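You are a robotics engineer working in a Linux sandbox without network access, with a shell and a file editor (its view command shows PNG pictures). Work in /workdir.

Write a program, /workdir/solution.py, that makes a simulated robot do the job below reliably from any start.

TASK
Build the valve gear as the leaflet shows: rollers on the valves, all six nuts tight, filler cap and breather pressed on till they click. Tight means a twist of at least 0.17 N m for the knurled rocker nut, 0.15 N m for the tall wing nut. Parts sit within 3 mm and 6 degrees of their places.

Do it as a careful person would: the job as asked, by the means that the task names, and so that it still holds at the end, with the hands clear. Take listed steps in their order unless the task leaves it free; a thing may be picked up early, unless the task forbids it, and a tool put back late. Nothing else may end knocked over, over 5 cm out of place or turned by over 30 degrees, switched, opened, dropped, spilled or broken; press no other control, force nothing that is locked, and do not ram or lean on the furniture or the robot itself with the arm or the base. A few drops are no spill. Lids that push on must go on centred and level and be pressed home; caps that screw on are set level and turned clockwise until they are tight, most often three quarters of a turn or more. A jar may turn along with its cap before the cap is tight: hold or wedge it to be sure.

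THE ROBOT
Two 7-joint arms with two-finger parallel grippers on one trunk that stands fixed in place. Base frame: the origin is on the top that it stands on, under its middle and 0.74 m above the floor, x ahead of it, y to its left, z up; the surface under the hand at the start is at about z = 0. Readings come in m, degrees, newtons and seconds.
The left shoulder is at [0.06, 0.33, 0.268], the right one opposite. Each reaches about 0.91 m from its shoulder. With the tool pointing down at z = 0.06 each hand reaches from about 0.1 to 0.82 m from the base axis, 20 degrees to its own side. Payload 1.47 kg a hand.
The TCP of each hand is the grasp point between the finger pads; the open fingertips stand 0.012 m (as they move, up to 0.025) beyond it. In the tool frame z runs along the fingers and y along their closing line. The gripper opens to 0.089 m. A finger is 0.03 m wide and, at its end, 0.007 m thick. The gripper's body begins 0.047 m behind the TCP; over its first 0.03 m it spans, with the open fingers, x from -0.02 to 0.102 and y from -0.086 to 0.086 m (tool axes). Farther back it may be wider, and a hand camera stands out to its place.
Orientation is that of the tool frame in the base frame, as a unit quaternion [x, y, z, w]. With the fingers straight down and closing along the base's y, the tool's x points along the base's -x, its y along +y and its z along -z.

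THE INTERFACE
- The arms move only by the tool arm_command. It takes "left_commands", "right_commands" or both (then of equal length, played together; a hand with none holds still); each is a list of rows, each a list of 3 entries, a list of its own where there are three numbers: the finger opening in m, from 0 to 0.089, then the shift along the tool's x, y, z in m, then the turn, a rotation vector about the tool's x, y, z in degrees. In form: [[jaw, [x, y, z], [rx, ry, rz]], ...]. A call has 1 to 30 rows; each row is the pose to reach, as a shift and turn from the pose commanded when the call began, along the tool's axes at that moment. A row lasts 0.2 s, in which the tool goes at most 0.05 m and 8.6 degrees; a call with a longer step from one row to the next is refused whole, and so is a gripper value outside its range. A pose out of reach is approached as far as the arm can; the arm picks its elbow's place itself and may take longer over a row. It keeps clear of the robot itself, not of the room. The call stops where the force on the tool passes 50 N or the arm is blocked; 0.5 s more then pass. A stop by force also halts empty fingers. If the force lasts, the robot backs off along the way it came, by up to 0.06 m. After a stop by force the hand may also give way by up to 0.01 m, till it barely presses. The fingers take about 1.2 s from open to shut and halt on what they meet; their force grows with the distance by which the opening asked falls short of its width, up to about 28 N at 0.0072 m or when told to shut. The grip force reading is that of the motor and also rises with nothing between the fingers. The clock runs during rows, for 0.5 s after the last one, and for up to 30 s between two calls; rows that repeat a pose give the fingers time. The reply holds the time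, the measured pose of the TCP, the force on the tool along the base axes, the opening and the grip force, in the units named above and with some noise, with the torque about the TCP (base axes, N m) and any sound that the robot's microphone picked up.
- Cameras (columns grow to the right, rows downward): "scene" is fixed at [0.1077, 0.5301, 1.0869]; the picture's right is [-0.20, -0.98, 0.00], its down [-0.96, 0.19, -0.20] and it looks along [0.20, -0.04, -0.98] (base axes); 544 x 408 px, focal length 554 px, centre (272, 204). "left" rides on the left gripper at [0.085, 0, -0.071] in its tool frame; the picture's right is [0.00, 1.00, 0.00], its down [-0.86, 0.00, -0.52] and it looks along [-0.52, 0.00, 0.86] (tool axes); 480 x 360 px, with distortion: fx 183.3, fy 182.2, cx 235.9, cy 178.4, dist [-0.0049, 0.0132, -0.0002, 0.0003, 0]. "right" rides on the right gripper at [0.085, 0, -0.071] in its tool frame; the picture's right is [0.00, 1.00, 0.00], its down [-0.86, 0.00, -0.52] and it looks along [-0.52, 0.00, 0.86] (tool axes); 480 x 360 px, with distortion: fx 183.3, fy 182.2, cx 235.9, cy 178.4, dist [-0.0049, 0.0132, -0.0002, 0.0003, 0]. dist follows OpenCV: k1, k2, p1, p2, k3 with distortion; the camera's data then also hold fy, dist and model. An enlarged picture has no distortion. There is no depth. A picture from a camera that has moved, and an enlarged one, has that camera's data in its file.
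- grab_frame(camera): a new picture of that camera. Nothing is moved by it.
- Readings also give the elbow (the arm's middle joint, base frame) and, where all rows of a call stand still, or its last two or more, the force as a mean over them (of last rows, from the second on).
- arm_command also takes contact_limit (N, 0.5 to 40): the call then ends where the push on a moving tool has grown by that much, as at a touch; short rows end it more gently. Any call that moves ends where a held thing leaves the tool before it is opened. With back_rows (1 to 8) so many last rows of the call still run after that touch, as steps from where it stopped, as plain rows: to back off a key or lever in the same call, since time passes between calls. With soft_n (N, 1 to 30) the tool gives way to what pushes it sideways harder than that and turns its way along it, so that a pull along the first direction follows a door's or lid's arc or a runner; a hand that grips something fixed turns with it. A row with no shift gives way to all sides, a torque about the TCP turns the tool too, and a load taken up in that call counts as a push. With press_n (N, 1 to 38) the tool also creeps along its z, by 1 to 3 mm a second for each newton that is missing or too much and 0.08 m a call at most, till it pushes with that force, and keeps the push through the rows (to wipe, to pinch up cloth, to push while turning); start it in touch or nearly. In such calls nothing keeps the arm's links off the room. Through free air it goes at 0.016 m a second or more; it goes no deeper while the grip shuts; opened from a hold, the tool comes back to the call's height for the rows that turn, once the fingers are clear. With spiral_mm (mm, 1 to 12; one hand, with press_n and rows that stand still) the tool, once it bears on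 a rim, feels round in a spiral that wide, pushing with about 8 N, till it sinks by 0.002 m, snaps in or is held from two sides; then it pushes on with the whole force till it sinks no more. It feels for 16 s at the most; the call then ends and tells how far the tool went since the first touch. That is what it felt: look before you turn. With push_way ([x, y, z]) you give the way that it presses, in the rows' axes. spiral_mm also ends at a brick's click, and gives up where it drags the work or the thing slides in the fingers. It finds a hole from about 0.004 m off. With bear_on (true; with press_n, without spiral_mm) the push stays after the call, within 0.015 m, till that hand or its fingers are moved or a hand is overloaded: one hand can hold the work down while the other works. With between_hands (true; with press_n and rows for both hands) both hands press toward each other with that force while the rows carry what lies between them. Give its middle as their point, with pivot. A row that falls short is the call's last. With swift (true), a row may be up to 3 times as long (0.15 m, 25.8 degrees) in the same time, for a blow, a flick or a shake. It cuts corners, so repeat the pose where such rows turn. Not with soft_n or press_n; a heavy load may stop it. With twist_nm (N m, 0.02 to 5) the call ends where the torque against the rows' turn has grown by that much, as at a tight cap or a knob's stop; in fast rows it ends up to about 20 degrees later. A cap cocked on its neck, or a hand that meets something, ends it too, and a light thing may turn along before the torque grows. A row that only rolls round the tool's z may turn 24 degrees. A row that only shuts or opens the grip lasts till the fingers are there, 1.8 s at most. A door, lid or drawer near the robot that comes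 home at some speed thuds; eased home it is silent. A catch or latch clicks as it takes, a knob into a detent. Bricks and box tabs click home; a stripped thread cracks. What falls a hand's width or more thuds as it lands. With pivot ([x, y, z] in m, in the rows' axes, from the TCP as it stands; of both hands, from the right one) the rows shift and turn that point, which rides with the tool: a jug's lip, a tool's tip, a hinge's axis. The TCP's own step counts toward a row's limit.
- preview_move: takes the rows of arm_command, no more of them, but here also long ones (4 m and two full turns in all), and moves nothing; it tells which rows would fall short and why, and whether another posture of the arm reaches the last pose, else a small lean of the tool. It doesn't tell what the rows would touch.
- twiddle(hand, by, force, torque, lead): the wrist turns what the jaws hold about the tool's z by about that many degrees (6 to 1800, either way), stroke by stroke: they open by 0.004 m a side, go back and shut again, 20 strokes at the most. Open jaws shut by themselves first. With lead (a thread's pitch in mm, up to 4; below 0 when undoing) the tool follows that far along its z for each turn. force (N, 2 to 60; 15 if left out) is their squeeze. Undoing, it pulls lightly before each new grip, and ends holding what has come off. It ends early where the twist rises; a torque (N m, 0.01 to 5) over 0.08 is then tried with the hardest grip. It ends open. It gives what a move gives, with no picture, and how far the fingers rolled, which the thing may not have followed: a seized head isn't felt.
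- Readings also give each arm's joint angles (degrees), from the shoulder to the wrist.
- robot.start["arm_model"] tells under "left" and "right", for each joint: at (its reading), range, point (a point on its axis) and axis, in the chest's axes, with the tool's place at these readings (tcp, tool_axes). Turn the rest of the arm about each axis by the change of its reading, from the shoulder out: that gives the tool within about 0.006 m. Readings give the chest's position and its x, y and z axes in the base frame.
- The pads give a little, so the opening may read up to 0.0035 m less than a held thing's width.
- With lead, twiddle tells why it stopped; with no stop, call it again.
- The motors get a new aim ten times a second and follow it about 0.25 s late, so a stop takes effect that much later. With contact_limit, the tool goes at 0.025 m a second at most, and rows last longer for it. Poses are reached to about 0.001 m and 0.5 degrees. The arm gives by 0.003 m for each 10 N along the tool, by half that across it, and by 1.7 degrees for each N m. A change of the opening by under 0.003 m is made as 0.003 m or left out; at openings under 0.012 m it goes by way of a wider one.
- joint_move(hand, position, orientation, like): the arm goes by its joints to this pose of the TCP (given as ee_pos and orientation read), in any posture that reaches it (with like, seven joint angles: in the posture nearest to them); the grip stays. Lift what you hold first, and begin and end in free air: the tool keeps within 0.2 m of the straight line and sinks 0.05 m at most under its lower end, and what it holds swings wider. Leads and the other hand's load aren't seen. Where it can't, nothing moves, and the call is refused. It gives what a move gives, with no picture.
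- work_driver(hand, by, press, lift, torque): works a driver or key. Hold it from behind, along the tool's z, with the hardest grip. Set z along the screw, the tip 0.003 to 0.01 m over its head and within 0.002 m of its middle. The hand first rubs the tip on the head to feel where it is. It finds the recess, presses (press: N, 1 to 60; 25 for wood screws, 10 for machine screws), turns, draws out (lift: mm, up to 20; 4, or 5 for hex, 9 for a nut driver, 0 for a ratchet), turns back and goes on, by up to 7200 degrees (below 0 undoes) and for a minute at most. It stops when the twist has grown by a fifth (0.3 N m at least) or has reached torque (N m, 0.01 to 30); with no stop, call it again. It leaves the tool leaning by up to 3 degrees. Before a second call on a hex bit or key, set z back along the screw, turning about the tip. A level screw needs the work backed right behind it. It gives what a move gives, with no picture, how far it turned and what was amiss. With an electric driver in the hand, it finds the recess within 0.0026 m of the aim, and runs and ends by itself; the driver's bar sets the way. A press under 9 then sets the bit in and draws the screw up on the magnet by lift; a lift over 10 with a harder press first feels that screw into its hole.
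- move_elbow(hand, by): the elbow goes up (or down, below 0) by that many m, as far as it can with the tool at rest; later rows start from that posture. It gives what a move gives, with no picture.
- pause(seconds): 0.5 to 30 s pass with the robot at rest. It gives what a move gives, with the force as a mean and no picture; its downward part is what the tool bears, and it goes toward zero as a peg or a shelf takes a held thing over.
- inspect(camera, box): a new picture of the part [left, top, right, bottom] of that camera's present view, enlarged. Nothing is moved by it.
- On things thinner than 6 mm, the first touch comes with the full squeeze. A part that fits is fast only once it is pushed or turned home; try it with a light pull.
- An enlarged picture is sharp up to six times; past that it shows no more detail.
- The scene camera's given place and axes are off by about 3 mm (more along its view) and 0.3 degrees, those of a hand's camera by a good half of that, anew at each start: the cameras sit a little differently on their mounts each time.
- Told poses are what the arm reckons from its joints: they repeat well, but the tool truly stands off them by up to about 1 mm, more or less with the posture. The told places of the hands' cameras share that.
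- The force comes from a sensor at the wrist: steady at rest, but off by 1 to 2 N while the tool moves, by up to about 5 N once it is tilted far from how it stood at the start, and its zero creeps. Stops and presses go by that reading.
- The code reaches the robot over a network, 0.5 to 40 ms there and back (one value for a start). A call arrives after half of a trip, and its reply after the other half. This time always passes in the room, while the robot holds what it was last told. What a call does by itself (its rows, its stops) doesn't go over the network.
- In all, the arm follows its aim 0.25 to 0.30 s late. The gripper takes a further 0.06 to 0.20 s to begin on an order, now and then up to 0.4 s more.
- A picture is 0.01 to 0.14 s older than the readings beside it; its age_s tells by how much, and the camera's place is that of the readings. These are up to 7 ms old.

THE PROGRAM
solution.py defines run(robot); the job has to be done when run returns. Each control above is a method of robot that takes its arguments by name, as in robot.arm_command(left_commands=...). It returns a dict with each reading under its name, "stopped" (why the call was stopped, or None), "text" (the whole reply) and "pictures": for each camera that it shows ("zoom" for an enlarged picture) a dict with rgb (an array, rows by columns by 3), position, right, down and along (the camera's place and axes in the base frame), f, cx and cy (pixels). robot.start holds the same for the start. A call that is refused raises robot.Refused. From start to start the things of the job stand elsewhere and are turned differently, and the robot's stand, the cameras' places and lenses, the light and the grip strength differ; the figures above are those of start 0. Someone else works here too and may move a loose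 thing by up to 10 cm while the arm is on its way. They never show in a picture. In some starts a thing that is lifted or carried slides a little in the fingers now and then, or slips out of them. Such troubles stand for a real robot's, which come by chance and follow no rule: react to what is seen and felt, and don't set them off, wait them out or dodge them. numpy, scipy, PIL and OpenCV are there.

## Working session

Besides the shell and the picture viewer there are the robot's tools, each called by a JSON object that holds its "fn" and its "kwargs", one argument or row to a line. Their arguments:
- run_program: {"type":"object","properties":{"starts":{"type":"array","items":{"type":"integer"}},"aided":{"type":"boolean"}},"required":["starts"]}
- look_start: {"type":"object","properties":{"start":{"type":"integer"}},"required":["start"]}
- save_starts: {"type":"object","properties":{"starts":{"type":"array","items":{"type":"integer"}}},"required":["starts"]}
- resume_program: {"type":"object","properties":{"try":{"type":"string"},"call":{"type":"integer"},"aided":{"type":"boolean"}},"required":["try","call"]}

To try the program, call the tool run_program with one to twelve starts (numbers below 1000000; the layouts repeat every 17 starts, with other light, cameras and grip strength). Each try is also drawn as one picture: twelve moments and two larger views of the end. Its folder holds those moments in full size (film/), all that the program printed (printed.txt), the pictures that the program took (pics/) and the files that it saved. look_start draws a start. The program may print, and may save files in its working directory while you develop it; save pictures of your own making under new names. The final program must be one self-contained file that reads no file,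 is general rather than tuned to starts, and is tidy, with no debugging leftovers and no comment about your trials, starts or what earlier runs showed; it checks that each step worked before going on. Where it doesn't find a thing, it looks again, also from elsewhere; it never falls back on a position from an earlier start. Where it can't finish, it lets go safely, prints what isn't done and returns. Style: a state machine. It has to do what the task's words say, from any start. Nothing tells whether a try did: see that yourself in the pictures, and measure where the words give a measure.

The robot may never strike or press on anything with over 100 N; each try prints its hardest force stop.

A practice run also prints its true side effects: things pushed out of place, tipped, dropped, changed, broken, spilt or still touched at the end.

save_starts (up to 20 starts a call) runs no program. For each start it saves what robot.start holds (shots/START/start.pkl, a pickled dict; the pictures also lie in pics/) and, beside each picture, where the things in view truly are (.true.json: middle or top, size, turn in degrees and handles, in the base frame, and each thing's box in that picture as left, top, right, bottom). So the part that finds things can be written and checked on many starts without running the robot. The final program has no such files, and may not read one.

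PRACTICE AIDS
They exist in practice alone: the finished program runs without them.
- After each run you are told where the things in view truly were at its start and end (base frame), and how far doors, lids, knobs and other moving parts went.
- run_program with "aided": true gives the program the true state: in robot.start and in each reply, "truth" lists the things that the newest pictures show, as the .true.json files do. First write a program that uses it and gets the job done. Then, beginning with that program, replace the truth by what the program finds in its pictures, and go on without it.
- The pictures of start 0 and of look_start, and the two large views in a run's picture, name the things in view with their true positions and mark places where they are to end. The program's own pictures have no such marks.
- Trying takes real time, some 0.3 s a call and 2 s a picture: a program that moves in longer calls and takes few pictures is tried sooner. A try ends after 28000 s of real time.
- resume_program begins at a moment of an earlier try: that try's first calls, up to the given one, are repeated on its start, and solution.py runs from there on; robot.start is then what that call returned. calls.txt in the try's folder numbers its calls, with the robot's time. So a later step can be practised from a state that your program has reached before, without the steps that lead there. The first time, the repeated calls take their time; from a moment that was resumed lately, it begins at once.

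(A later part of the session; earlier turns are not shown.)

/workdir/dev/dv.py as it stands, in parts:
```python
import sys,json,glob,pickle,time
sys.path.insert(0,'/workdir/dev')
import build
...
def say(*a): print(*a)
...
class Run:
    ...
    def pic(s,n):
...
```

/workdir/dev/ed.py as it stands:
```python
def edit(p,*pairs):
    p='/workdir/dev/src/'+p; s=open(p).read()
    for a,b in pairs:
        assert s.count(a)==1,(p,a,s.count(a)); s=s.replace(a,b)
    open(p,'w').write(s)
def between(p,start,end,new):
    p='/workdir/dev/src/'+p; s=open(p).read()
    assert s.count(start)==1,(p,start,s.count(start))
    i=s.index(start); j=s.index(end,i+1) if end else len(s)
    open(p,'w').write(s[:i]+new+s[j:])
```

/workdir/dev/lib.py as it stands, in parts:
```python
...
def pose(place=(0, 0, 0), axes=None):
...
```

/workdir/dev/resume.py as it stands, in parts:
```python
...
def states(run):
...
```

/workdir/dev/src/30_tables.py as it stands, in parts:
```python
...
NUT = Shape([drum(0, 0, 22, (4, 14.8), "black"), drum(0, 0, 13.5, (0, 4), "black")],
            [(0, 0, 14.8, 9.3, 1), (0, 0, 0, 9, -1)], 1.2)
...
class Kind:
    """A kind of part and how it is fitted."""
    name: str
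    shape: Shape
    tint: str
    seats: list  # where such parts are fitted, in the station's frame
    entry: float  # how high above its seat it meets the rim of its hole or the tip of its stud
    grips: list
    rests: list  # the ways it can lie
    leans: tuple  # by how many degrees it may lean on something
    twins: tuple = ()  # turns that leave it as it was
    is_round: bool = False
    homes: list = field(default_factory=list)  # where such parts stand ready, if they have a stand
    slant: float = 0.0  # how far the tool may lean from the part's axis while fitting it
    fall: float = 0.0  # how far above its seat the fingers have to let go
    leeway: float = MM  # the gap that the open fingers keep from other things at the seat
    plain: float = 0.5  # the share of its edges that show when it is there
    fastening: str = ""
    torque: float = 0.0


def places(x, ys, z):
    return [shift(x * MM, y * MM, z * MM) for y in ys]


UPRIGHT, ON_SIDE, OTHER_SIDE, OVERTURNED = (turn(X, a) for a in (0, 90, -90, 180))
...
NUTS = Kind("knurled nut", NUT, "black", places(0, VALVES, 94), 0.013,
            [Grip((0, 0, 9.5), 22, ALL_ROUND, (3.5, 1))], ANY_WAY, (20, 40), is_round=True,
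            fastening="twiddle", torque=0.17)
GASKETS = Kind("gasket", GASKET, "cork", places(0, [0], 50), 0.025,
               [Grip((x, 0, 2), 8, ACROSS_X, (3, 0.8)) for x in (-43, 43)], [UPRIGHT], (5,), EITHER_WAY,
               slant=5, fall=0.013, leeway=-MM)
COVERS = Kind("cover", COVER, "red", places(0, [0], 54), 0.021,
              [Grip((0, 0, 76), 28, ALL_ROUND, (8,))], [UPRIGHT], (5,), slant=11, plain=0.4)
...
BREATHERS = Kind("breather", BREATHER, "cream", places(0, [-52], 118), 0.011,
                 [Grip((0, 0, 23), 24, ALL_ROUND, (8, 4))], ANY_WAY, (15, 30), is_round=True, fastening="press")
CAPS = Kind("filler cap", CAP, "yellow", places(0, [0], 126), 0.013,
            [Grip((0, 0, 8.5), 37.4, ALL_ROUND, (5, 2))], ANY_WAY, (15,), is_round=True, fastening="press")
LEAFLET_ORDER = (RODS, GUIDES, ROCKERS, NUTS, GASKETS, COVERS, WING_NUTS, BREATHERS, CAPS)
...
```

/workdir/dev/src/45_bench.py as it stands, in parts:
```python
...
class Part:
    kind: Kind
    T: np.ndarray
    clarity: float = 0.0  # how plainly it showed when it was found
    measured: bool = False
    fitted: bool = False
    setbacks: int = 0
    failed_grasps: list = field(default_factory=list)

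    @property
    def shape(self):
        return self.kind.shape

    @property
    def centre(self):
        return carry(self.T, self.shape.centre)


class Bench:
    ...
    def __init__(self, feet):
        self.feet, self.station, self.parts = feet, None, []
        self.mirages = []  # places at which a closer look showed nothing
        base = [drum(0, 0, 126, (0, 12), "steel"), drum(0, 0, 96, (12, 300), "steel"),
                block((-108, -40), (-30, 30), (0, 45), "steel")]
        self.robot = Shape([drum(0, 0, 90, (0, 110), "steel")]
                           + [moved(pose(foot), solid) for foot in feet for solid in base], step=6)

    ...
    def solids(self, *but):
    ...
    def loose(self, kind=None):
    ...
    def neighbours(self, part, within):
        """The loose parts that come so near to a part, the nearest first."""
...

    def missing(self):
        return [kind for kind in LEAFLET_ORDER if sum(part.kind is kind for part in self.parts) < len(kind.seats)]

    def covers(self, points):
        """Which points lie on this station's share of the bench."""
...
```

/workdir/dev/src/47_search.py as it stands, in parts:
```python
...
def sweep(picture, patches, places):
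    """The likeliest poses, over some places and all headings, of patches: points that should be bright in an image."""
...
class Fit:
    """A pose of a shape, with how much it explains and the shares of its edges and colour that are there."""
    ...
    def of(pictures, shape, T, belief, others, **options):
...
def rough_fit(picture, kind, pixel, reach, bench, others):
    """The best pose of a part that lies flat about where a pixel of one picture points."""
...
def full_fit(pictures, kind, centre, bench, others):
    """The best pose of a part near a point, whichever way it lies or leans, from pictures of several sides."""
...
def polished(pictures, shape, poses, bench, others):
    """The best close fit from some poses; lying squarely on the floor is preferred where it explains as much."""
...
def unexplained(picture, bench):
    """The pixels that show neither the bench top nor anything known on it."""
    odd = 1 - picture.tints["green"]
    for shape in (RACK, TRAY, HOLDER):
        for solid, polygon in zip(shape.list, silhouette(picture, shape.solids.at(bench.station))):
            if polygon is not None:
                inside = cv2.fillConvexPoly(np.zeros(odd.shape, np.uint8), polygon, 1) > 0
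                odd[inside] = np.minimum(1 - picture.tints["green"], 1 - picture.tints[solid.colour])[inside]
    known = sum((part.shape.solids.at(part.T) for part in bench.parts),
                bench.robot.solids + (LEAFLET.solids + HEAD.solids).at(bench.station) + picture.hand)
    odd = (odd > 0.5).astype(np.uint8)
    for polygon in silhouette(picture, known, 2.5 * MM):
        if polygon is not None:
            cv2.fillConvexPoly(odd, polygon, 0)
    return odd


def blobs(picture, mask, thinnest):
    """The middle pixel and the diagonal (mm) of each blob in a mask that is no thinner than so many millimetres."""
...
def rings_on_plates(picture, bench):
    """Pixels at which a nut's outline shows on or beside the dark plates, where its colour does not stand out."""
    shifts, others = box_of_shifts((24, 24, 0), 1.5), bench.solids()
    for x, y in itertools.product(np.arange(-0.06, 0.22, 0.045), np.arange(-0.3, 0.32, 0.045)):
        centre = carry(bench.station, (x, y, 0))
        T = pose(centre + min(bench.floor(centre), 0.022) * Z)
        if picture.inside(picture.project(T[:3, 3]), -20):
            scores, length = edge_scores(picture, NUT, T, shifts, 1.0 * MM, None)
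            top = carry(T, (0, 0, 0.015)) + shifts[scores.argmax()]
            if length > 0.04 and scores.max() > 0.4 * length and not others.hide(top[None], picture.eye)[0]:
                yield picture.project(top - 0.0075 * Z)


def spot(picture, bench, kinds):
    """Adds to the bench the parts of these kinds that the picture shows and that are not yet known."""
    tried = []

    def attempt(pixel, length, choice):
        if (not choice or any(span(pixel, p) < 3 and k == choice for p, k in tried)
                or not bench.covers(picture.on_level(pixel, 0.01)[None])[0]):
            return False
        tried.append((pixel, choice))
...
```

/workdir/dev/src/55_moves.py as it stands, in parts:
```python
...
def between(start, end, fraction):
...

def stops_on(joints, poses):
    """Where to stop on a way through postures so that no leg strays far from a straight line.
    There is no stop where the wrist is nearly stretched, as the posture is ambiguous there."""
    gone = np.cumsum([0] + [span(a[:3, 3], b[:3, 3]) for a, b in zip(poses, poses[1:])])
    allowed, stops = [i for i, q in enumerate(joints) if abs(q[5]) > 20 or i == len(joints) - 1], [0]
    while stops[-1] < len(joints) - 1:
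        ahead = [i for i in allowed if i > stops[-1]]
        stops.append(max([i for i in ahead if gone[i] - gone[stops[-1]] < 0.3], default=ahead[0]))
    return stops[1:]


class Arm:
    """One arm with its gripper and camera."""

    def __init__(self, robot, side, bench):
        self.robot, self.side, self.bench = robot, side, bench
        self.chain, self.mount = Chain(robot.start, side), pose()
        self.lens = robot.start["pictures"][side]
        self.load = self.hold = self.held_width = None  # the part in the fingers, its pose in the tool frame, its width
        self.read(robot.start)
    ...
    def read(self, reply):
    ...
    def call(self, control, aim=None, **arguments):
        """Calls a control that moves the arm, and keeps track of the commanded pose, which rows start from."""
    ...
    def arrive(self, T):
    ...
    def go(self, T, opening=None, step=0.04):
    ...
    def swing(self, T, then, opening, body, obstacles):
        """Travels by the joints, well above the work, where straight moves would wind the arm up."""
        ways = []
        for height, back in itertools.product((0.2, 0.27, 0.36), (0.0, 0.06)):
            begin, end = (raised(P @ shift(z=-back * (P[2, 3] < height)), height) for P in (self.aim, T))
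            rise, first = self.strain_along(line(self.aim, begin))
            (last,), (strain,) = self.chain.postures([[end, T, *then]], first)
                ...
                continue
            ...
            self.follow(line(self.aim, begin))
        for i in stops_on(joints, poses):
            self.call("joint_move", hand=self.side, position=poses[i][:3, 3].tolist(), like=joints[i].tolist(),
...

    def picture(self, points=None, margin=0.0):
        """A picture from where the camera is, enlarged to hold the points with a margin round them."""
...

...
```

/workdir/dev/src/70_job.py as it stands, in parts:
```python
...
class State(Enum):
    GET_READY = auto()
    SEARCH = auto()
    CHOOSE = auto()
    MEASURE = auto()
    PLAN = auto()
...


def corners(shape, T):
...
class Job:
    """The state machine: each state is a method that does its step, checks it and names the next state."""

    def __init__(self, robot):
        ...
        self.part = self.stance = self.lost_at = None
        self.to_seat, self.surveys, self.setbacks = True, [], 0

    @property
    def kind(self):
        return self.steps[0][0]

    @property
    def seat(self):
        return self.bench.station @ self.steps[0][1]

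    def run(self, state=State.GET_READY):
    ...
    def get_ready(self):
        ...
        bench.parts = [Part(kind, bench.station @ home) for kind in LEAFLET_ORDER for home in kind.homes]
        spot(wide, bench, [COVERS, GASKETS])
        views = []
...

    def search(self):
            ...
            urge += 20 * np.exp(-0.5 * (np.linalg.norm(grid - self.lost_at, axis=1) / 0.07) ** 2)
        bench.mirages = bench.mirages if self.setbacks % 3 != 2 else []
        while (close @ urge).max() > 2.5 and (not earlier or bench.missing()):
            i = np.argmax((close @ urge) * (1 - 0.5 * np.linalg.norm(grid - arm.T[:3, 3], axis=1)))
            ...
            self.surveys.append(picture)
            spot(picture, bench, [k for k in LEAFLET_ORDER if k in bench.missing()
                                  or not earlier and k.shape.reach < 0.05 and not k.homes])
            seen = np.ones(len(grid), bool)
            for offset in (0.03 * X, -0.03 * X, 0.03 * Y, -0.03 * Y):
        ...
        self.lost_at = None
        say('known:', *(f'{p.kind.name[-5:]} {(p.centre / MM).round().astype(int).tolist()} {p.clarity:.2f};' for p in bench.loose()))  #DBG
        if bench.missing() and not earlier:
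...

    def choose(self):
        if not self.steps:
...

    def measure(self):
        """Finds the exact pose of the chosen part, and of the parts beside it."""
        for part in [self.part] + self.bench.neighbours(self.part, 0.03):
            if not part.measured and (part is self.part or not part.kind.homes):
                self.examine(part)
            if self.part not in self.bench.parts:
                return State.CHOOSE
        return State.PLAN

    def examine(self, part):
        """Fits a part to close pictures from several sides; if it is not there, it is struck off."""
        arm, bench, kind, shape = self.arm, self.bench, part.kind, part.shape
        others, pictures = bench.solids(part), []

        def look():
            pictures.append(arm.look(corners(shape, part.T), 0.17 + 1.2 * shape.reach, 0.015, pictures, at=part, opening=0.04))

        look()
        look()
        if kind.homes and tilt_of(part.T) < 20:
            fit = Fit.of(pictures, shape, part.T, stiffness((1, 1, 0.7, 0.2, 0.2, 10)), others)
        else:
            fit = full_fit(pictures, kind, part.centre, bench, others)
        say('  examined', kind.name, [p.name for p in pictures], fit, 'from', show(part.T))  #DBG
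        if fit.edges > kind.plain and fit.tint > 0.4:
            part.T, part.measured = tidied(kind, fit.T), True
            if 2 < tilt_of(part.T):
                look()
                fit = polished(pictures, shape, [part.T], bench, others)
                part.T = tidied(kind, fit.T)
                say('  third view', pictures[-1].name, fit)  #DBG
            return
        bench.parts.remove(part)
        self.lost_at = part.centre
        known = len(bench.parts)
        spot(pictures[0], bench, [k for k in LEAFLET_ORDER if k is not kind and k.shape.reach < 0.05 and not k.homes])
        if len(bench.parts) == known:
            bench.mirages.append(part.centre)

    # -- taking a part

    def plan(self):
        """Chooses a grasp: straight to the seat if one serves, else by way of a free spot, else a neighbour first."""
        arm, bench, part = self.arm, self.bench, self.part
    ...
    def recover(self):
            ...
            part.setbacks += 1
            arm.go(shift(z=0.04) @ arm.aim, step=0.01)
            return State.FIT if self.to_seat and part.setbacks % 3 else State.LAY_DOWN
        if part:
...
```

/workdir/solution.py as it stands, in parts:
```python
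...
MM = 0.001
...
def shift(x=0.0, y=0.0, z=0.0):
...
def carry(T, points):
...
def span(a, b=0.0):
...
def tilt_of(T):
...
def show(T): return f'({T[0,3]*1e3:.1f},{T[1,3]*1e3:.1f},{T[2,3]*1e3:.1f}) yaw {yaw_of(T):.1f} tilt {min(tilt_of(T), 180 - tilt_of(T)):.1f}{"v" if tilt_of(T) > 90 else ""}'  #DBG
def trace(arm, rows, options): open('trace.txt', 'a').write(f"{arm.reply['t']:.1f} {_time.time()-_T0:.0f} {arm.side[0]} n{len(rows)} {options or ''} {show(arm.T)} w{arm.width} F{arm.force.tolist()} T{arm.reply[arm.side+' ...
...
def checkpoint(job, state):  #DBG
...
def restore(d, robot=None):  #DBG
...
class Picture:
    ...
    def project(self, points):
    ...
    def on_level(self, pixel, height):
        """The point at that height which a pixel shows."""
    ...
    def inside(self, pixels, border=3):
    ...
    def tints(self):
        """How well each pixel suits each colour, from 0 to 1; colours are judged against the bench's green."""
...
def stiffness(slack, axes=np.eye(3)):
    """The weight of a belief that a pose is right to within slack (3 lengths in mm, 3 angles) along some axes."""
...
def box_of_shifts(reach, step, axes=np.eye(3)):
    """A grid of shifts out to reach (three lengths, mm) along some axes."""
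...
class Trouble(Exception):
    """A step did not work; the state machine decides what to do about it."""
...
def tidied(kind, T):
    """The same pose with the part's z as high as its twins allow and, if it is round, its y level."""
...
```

View /workdir/v/a.png

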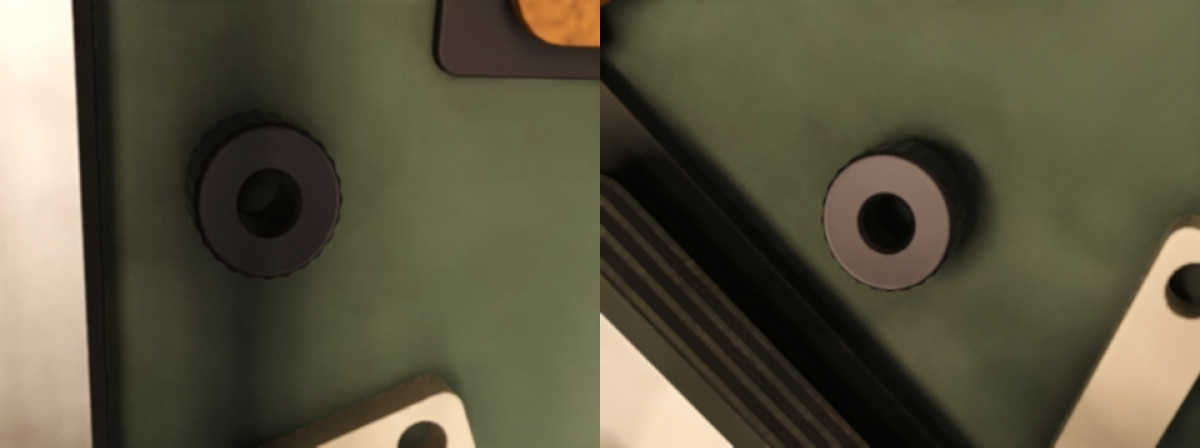

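```bash
cd /workdir && cat > /tmp/e.py <<'E'
import sys; sys.path.insert(0,'/workdir/dev')
from ed import *
between('47_search.py','def spot(picture',None,'''def sightings(picture, bench, kinds):
    """Yields what a picture shows besides known things: a pixel, a length (mm) and the kinds that it may be."""
    odd, small = unexplained(picture, bench), [kind for kind in kinds if kind.is_small]
    places = carry(bench.station, box_of_shifts((330, 400, 0), 10))
    places = places[bench.covers(places) & picture.inside(picture.project(places))]
    for kind in (kind for kind in kinds if not kind.is_small):
        points, normals, colours, _ = kind.shape.skin
        points = points[(normals[:, 2] > 0.9) & (colours == kind.tint)]
        image = cv2.blur(odd * picture.tints[kind.tint], (5, 5))
        if len(places) and image.sum() > 100:
            score, T = sweep(picture, [(points[::len(points) // 50] + 0.005 * Z, image)], places)[0]
            if score > 0.4:
                yield picture.project(carry(T, kind.shape.centre)), 2 * kind.shape.reach / MM + 16, [kind]
    for pixel, length in blobs(picture, odd, 5):
        if 16 < length < 140:
            yield pixel, length, [kind for kind in small if length > kind.shape.reach / MM]
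    if NUTS in kinds:
        for pixel in rings_on_plates(picture, bench):
            yield pixel, 2 * NUT.reach / MM, [NUTS]


def recognised(pictures, kinds, point, length, bench, others):
    """The part, of one of these kinds, that explains best a thing of some length (mm) at a point."""
    pixel, fits = pictures[0].project(point), {}
    for kind in kinds:
        reach = 6 + min(20.0, abs(length / 2 - kind.shape.reach / MM))
        fits[kind] = rough_fit(pictures[0], kind, pixel, reach, bench, others)
    ranked = sorted(kinds, key=lambda kind: -fits[kind].merit)
    if len(pictures) > 1 or ranked[0].is_small and fits[ranked[0]].clarity(ranked[0]) < 1.3:
        fits = {kind: full_fit(pictures, kind, carry(fits[kind].T, kind.shape.centre), bench, others)
                for kind in ranked[:1 + 2 * len(pictures)] if fits[kind].tint > 0.25 or kind is ranked[0]}
    kind = max(fits, key=lambda kind: fits[kind].merit)
    say('   recognised', [p.name for p in pictures], round(length), kind.name, fits[kind], *(f'{k.name[-5:]}:{f.merit:.0f}' for k, f in fits.items()))  #DBG
    return Part(kind, tidied(kind, fits[kind].T), fits[kind].clarity(kind))
''')
edit('47_search.py',
('''    @property
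    def is_good(self):
        return self.edges > 0.4 and self.tint > 0.4
''','''    def clarity(self, kind):
        """How plainly a part of this kind shows: above 1 it is there."""
        return min(self.edges / kind.plain, self.tint / 0.45)
'''),
('for part in bench.parts),\n                bench.robot.solids','for part in bench.parts if part.is_sure),\n                bench.robot.solids'),
("shifts, others = box_of_shifts((24, 24, 0), 1.5), bench.solids()","shifts, others = box_of_shifts((24, 24, 0), 1.5), bench.solids(*bench.unsure())"))
edit('30_tables.py',('''    torque: float = 0.0

''','''    torque: float = 0.0

    @property
    def is_small(self):
        return self.shape.reach < 0.05

'''))
edit('45_bench.py',
('''    clarity: float = 0.0  # how plainly it showed when it was found
''','''    clarity: float = 1.5  # how plainly it last showed
'''),
('''    @property
    def centre(self):
        return carry(self.T, self.shape.centre)
''','''    @property
    def centre(self):
        return carry(self.T, self.shape.centre)

    @property
    def is_sure(self):
        return self.clarity > 1
'''),
('''        self.mirages = []  # places at which a closer look showed nothing
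''','''        self.mirages = []  # places at which a close look showed nothing
'''),
('''    def missing(self):
        return [kind for kind in LEAFLET_ORDER if sum(part.kind is kind for part in self.parts) < len(kind.seats)]
''','''    def unsure(self):
        return [part for part in self.parts if not part.is_sure]

    def surplus(self, kind):
        return sum(part.kind is kind and part.is_sure for part in self.parts) - len(kind.seats)

    def missing(self):
        return [kind for kind in LEAFLET_ORDER if self.surplus(kind) < 0]

    def note(self, part):
        """Takes a part into the list, in place of less plain guesses at the same thing; tells whether it did."""
        rivals = [other for other in self.loose() if span(other.centre[:2], part.centre[:2]) < (
            0.012 if other.is_sure and part.is_sure else 0.025)]
        if (part.clarity < 0.6 or any(other.is_sure or other.clarity > part.clarity for other in rivals)
                or not part.is_sure and any(span(place[:2], part.centre[:2]) < 0.02 for place in self.mirages)):
            return False
        self.parts = [other for other in self.parts if other not in rivals] + [part]
        return True
'''))
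edit('70_job.py',
('''    SEARCH = auto()
''','''    SEARCH = auto()
    IDENTIFY = auto()
'''),
("        self.to_seat, self.surveys, self.setbacks = True, [], 0\n","        self.to_seat, self.surveys, self.searches, self.setbacks = True, [], 0, 0\n"),
("spot(wide, bench, [COVERS, GASKETS])","self.spot(wide, [COVERS, GASKETS])"),
("        bench.mirages = bench.mirages if self.setbacks % 3 != 2 else []\n","        self.searches += 1\n"),
('''            spot(picture, bench, [k for k in LEAFLET_ORDER if k in bench.missing()
                                  or not earlier and k.shape.reach < 0.05 and not k.homes])
''','''            self.spot(picture, self.sought())
'''))
between('70_job.py',"        say('known:'","    def choose(self)",'''        return State.IDENTIFY

    def sought(self):
        """The kinds that an unknown thing may be."""
        return [kind for kind in LEAFLET_ORDER if kind in self.bench.missing() or kind.is_small and not kind.homes]

    def spot(self, picture, kinds):
        """Notes the parts that a picture just taken shows, enlarging each small thing to tell what it is."""
        bench, tried, more = self.bench, [], True
        while more:
            more = False
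            for pixel, length, choice in list(sightings(picture, bench, kinds)):
                point = picture.on_level(pixel, 0.01)
                if (not choice or not bench.covers(point[None])[0]
                        or any(span(pixel, at) < 4 and set(choice) <= set(others) for at, others in tried)):
                    continue
                tried.append((pixel, choice))
                view = self.arm.picture(point[None], length / 2 * MM + 0.02) if choice[0].is_small else picture
                part = recognised([view], choice, point, length, bench, bench.solids(*bench.unsure()))
                more |= bench.note(part) and part.is_sure

    def identify(self):
        """While a part is missing, takes a close look at the things that may be it."""
        bench = self.bench
        say('known:', *(f'{p.kind.name[-5:]} {(p.centre / MM).round().astype(int).tolist()} {p.clarity:.2f};' for p in bench.loose() if not p.kind.homes))  #DBG
        doubtful = [part for part in bench.loose() if not part.measured and not part.kind.homes
                    and (not part.is_sure or bench.surplus(part.kind) > 0 or self.searches > 2)]
        if bench.missing() and doubtful:
            self.examine(min(doubtful, key=lambda part: abs(part.clarity - 1) - 0.3 * (part.kind in bench.missing())))
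            return State.IDENTIFY
        bench.parts = [part for part in bench.parts if part.is_sure]
        if bench.missing() and self.searches < 2:
            return State.SEARCH
        if not bench.loose(self.kind):
            raise Trouble(f"no {self.kind.name} is in sight")
        self.searches = 0
        return State.CHOOSE

''')
between('70_job.py',"    def examine(self","    # -- taking a part",'''    def examine(self, part):
        """Fits a part to close pictures from several sides. It may turn out to be another kind, or not to be there."""
        arm, bench, kind, shape = self.arm, self.bench, part.kind, part.shape
        others, pictures = bench.solids(part, *bench.unsure()), []

        def look():
            pictures.append(arm.look(corners(part.shape, part.T), 0.17 + 1.2 * shape.reach,
                                     0.015 if part.is_sure else 0.03, pictures, at=part, opening=0.04))

        look()
        look()
        if kind.homes and tilt_of(part.T) < 20:
            fit = Fit.of(pictures, shape, part.T, stiffness((1, 1, 0.7, 0.2, 0.2, 10)), others)
        else:
            fit = full_fit(pictures, kind, part.centre, bench, others)
        say('  examined', kind.name, [p.name for p in pictures], fit, 'from', show(part.T))  #DBG
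        found = Part(kind, tidied(kind, fit.T), fit.clarity(kind))
        if found.clarity < 1.2 and kind.is_small and not kind.homes:
            other = recognised(pictures, [k for k in self.sought() if k.is_small], part.centre, 50, bench, others)
            found = max(found, other, key=lambda guess: guess.clarity)
        bench.parts.remove(part)
        if not found.is_sure or any(span(found.centre, other.centre) < 0.01 for other in bench.loose() if other.is_sure):
            self.lost_at = part.centre if part.is_sure else self.lost_at
            bench.mirages.append(part.centre)
            return
        bench.parts.append(part)
        part.kind, part.T, part.clarity, part.measured = found.kind, found.T, found.clarity, True
        if tilt_of(part.T) > 2:
            look()
            fit = polished(pictures, part.shape, [part.T], bench, others)
            part.T = tidied(part.kind, fit.T)
            say('  third view', pictures[-1].name, fit)  #DBG

''')
edit('70_job.py',
('''        for part in [self.part] + self.bench.neighbours(self.part, 0.03):
            if not part.measured and (part is self.part or not part.kind.homes):
                self.examine(part)
            if self.part not in self.bench.parts:
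                return State.CHOOSE
''','''        kind = self.part.kind
        for part in [self.part] + self.bench.neighbours(self.part, 0.03):
            if not part.measured and (part is self.part or not part.kind.homes):
                self.examine(part)
            if self.part not in self.bench.loose(kind):
                return State.CHOOSE
'''),
('''            arm.go(shift(z=0.04) @ arm.aim, step=0.01)
            return State.FIT''','''            if arm.T[2, 3] < 0.18:
                arm.go(shift(z=0.04) @ arm.aim, step=0.01)
            return State.FIT'''))
between('55_moves.py','def stops_on','class Arm:','''def stops_on(joints, poses, at):
    """Where to stop next on a way through postures, the best first: as far on as the way is fairly straight.
    There is no stop where the wrist is nearly stretched, as the posture is ambiguous there."""
    gone = np.cumsum([0] + [span(a[:3, 3], b[:3, 3]) for a, b in zip(poses, poses[1:])])
    ahead = [i for i in range(at + 1, len(joints)) if abs(joints[i, 5]) > 25 or i == len(joints) - 1]
    return sorted(ahead, key=lambda i: abs(gone[i] - gone[at] - 0.3))


''')
between('55_moves.py','        for i in stops_on(joints, poses):','    def picture(self','''        at = 0
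        while at < len(joints) - 1:
            at = next((i for i in stops_on(joints, poses, at) if self.joint_move(poses[i], joints[i])), None)
            if at is None:
                raise Trouble("the joints find no way there")
        self.go(T, opening)

    def joint_move(self, T, posture):
        """Goes by the joints to T; false if the robot refuses."""
        try:
            self.call("joint_move", hand=self.side, position=T[:3, 3].tolist(), like=posture.tolist(),
                      orientation=Rotation.from_matrix(T[:3, :3]).as_quat().tolist())
        except Trouble as trouble:
            open('trace.txt', 'a').write(f'refused {np.round(posture)} {show(T)} {trouble}\\n')  #DBG
            return False
        trace(self, [], f'joint_move {np.round(posture)}')  #DBG
        self.arrive(T)
        return True

''')
E
python3 /tmp/e.py && cat > dev/t1.py <<'E'
def run(robot):
    job = Job(robot)
    job.steps = [s for s in job.steps if s[0] in (COVERS, BREATHERS, CAPS)]
    COVERS.seats[0][2, 3] -= 0.004; BREATHERS.seats[0][2, 3] -= 0.004; CAPS.seats[0][2, 3] -= 0.004
    state = State.GET_READY
    while state is not State.CHOOSE:
        say(f"{job.arm.reply['t']:.0f} cpu{_time.process_time():.0f} {state.name}")
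        state = getattr(job, state.name.lower())()
    checkpoint(job, state)
    for part in job.bench.loose(BREATHERS) + job.bench.loose(CAPS):
        pics = []
        for _ in range(4):
            try: pics.append(job.arm.look(corners(part.shape, part.T), 0.17, 0.012, pics, at=part, opening=0.04))
            except Trouble as t: say('no view', t)
        say('views', part.kind.name, part.centre.round(4).tolist(), [p.name for p in pics])
    job.run(State.CHOOSE)
E
python3 dev/build.py dev/t1.py && python3 -c "import ast;ast.parse(open('solution.py').read())"
cat > /tmp/a.py <<'E'
from dv import *
import resume
r=Run('018_start3')
d=[s for s in resume.states('018_start3') if s['state']=='SEARCH'][0]
job,state=restore(d)
b=job.bench
for p in b.parts: p.clarity=1.5
for n in (21,29):
    p=r.pic(n); t=time.time()
    for pixel,length,choice in sightings(p,b,[k for k in LEAFLET_ORDER if k.is_small and not k.homes]):
        pt=p.on_level(pixel,0.01)
        if b.covers(pt[None])[0]: print(b.note(recognised([p],choice,pt,length,b,b.solids(*b.unsure()))),round(time.time()-t,1))
E
./py /tmp/a.py
```

```text
   recognised [21] 47 rocker <(285.7,736.7,23.9) yaw -162.3 tilt 28.5v m50 e0.47 t0.85> ocker:50 r cap:38 d nut:44
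True 2.0
   recognised [21] 69 rocker <(128.5,672.2,-0.8) yaw 149.7 tilt 18.3 m165 e0.55 t0.88> ocker:165 r cap:110
True 3.4
   recognised [21] 72 rocker <(345.6,617.4,-4.6) yaw -20.1 tilt 11.3 m126 e0.40 t0.77> ocker:126 r cap:71 d nut:43
True 5.5
   recognised [21] 31 knurled nut <(74.2,568.3,-1.6) yaw -0.9 tilt 6.8 m76 e0.65 t0.94> guide:-84 d nut:76 ather:74 r cap:-70
True 5.7
   recognised [21] 32 knurled nut <(176.4,509.9,-1.9) yaw 1.5 tilt 9.0 m81 e0.68 t0.95> guide:-83 ocker:-65 d nut:81 ather:72 r cap:-74
True 6.4
   recognised [21] 27 knurled nut <(396.4,550.8,4.9) yaw -75.0 tilt 90.0 m0 e0.00 t0.00> d nut:0
False 6.7
   recognised [29] 67 rocker <(339.8,617.7,-5.4) yaw -17.8 tilt 10.4 m170 e0.47 t0.85> ocker:170 r cap:98 d nut:49
True 2.0
   recognised [29] 32 knurled nut <(361.4,550.6,-20.5) yaw 2.3 tilt 12.8 m47 e0.86 t0.30> d nut:47 ather:33 ocker:-31
True 4.1
   recognised [29] 67 pushrod guide <(472.6,513.8,2.9) yaw 23.9 tilt 1.8 m204 e0.70 t1.00> guide:204 ocker:99 d nut:-18 ather:36 r cap:-9
True 4.6
   recognised [29] 61 pushrod guide <(379.8,499.2,1.6) yaw 112.4 tilt 2.9 m204 e0.71 t1.00> guide:204 ocker:80 d nut:-11 ather:31 r cap:-8
True 5.3
   recognised [29] 27 knurled nut <(288.3,715.2,-1.5) yaw -2.1 tilt 57.9 m33 e0.28 t1.00> d nut:33
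False 5.6
   recognised [29] 27 knurled nut <(360.9,550.8,-21.9) yaw 1.5 tilt 13.4 m47 e0.86 t0.30> d nut:47
False 6.0
```

```bash
cd /workdir && cat > /tmp/e.py <<'E'
import sys; sys.path.insert(0,'/workdir/dev')
from ed import *
edit('47_search.py',
('''    return Part(kind, tidied(kind, fits[kind].T), fits[kind].clarity(kind))
''','''    T = fits[kind].T
    sunk, sight = max(0.0, -carry(T, kind.shape.cloud)[:, 2].min()), pictures[0].eye - T[:3, 3]
    return Part(kind, tidied(kind, pose(sight * sunk / sight[2]) @ T), fits[kind].clarity(kind))
'''))
E
python3 /tmp/e.py; python3 dev/build.py dev/t1.py
```

```text
(no output)
```

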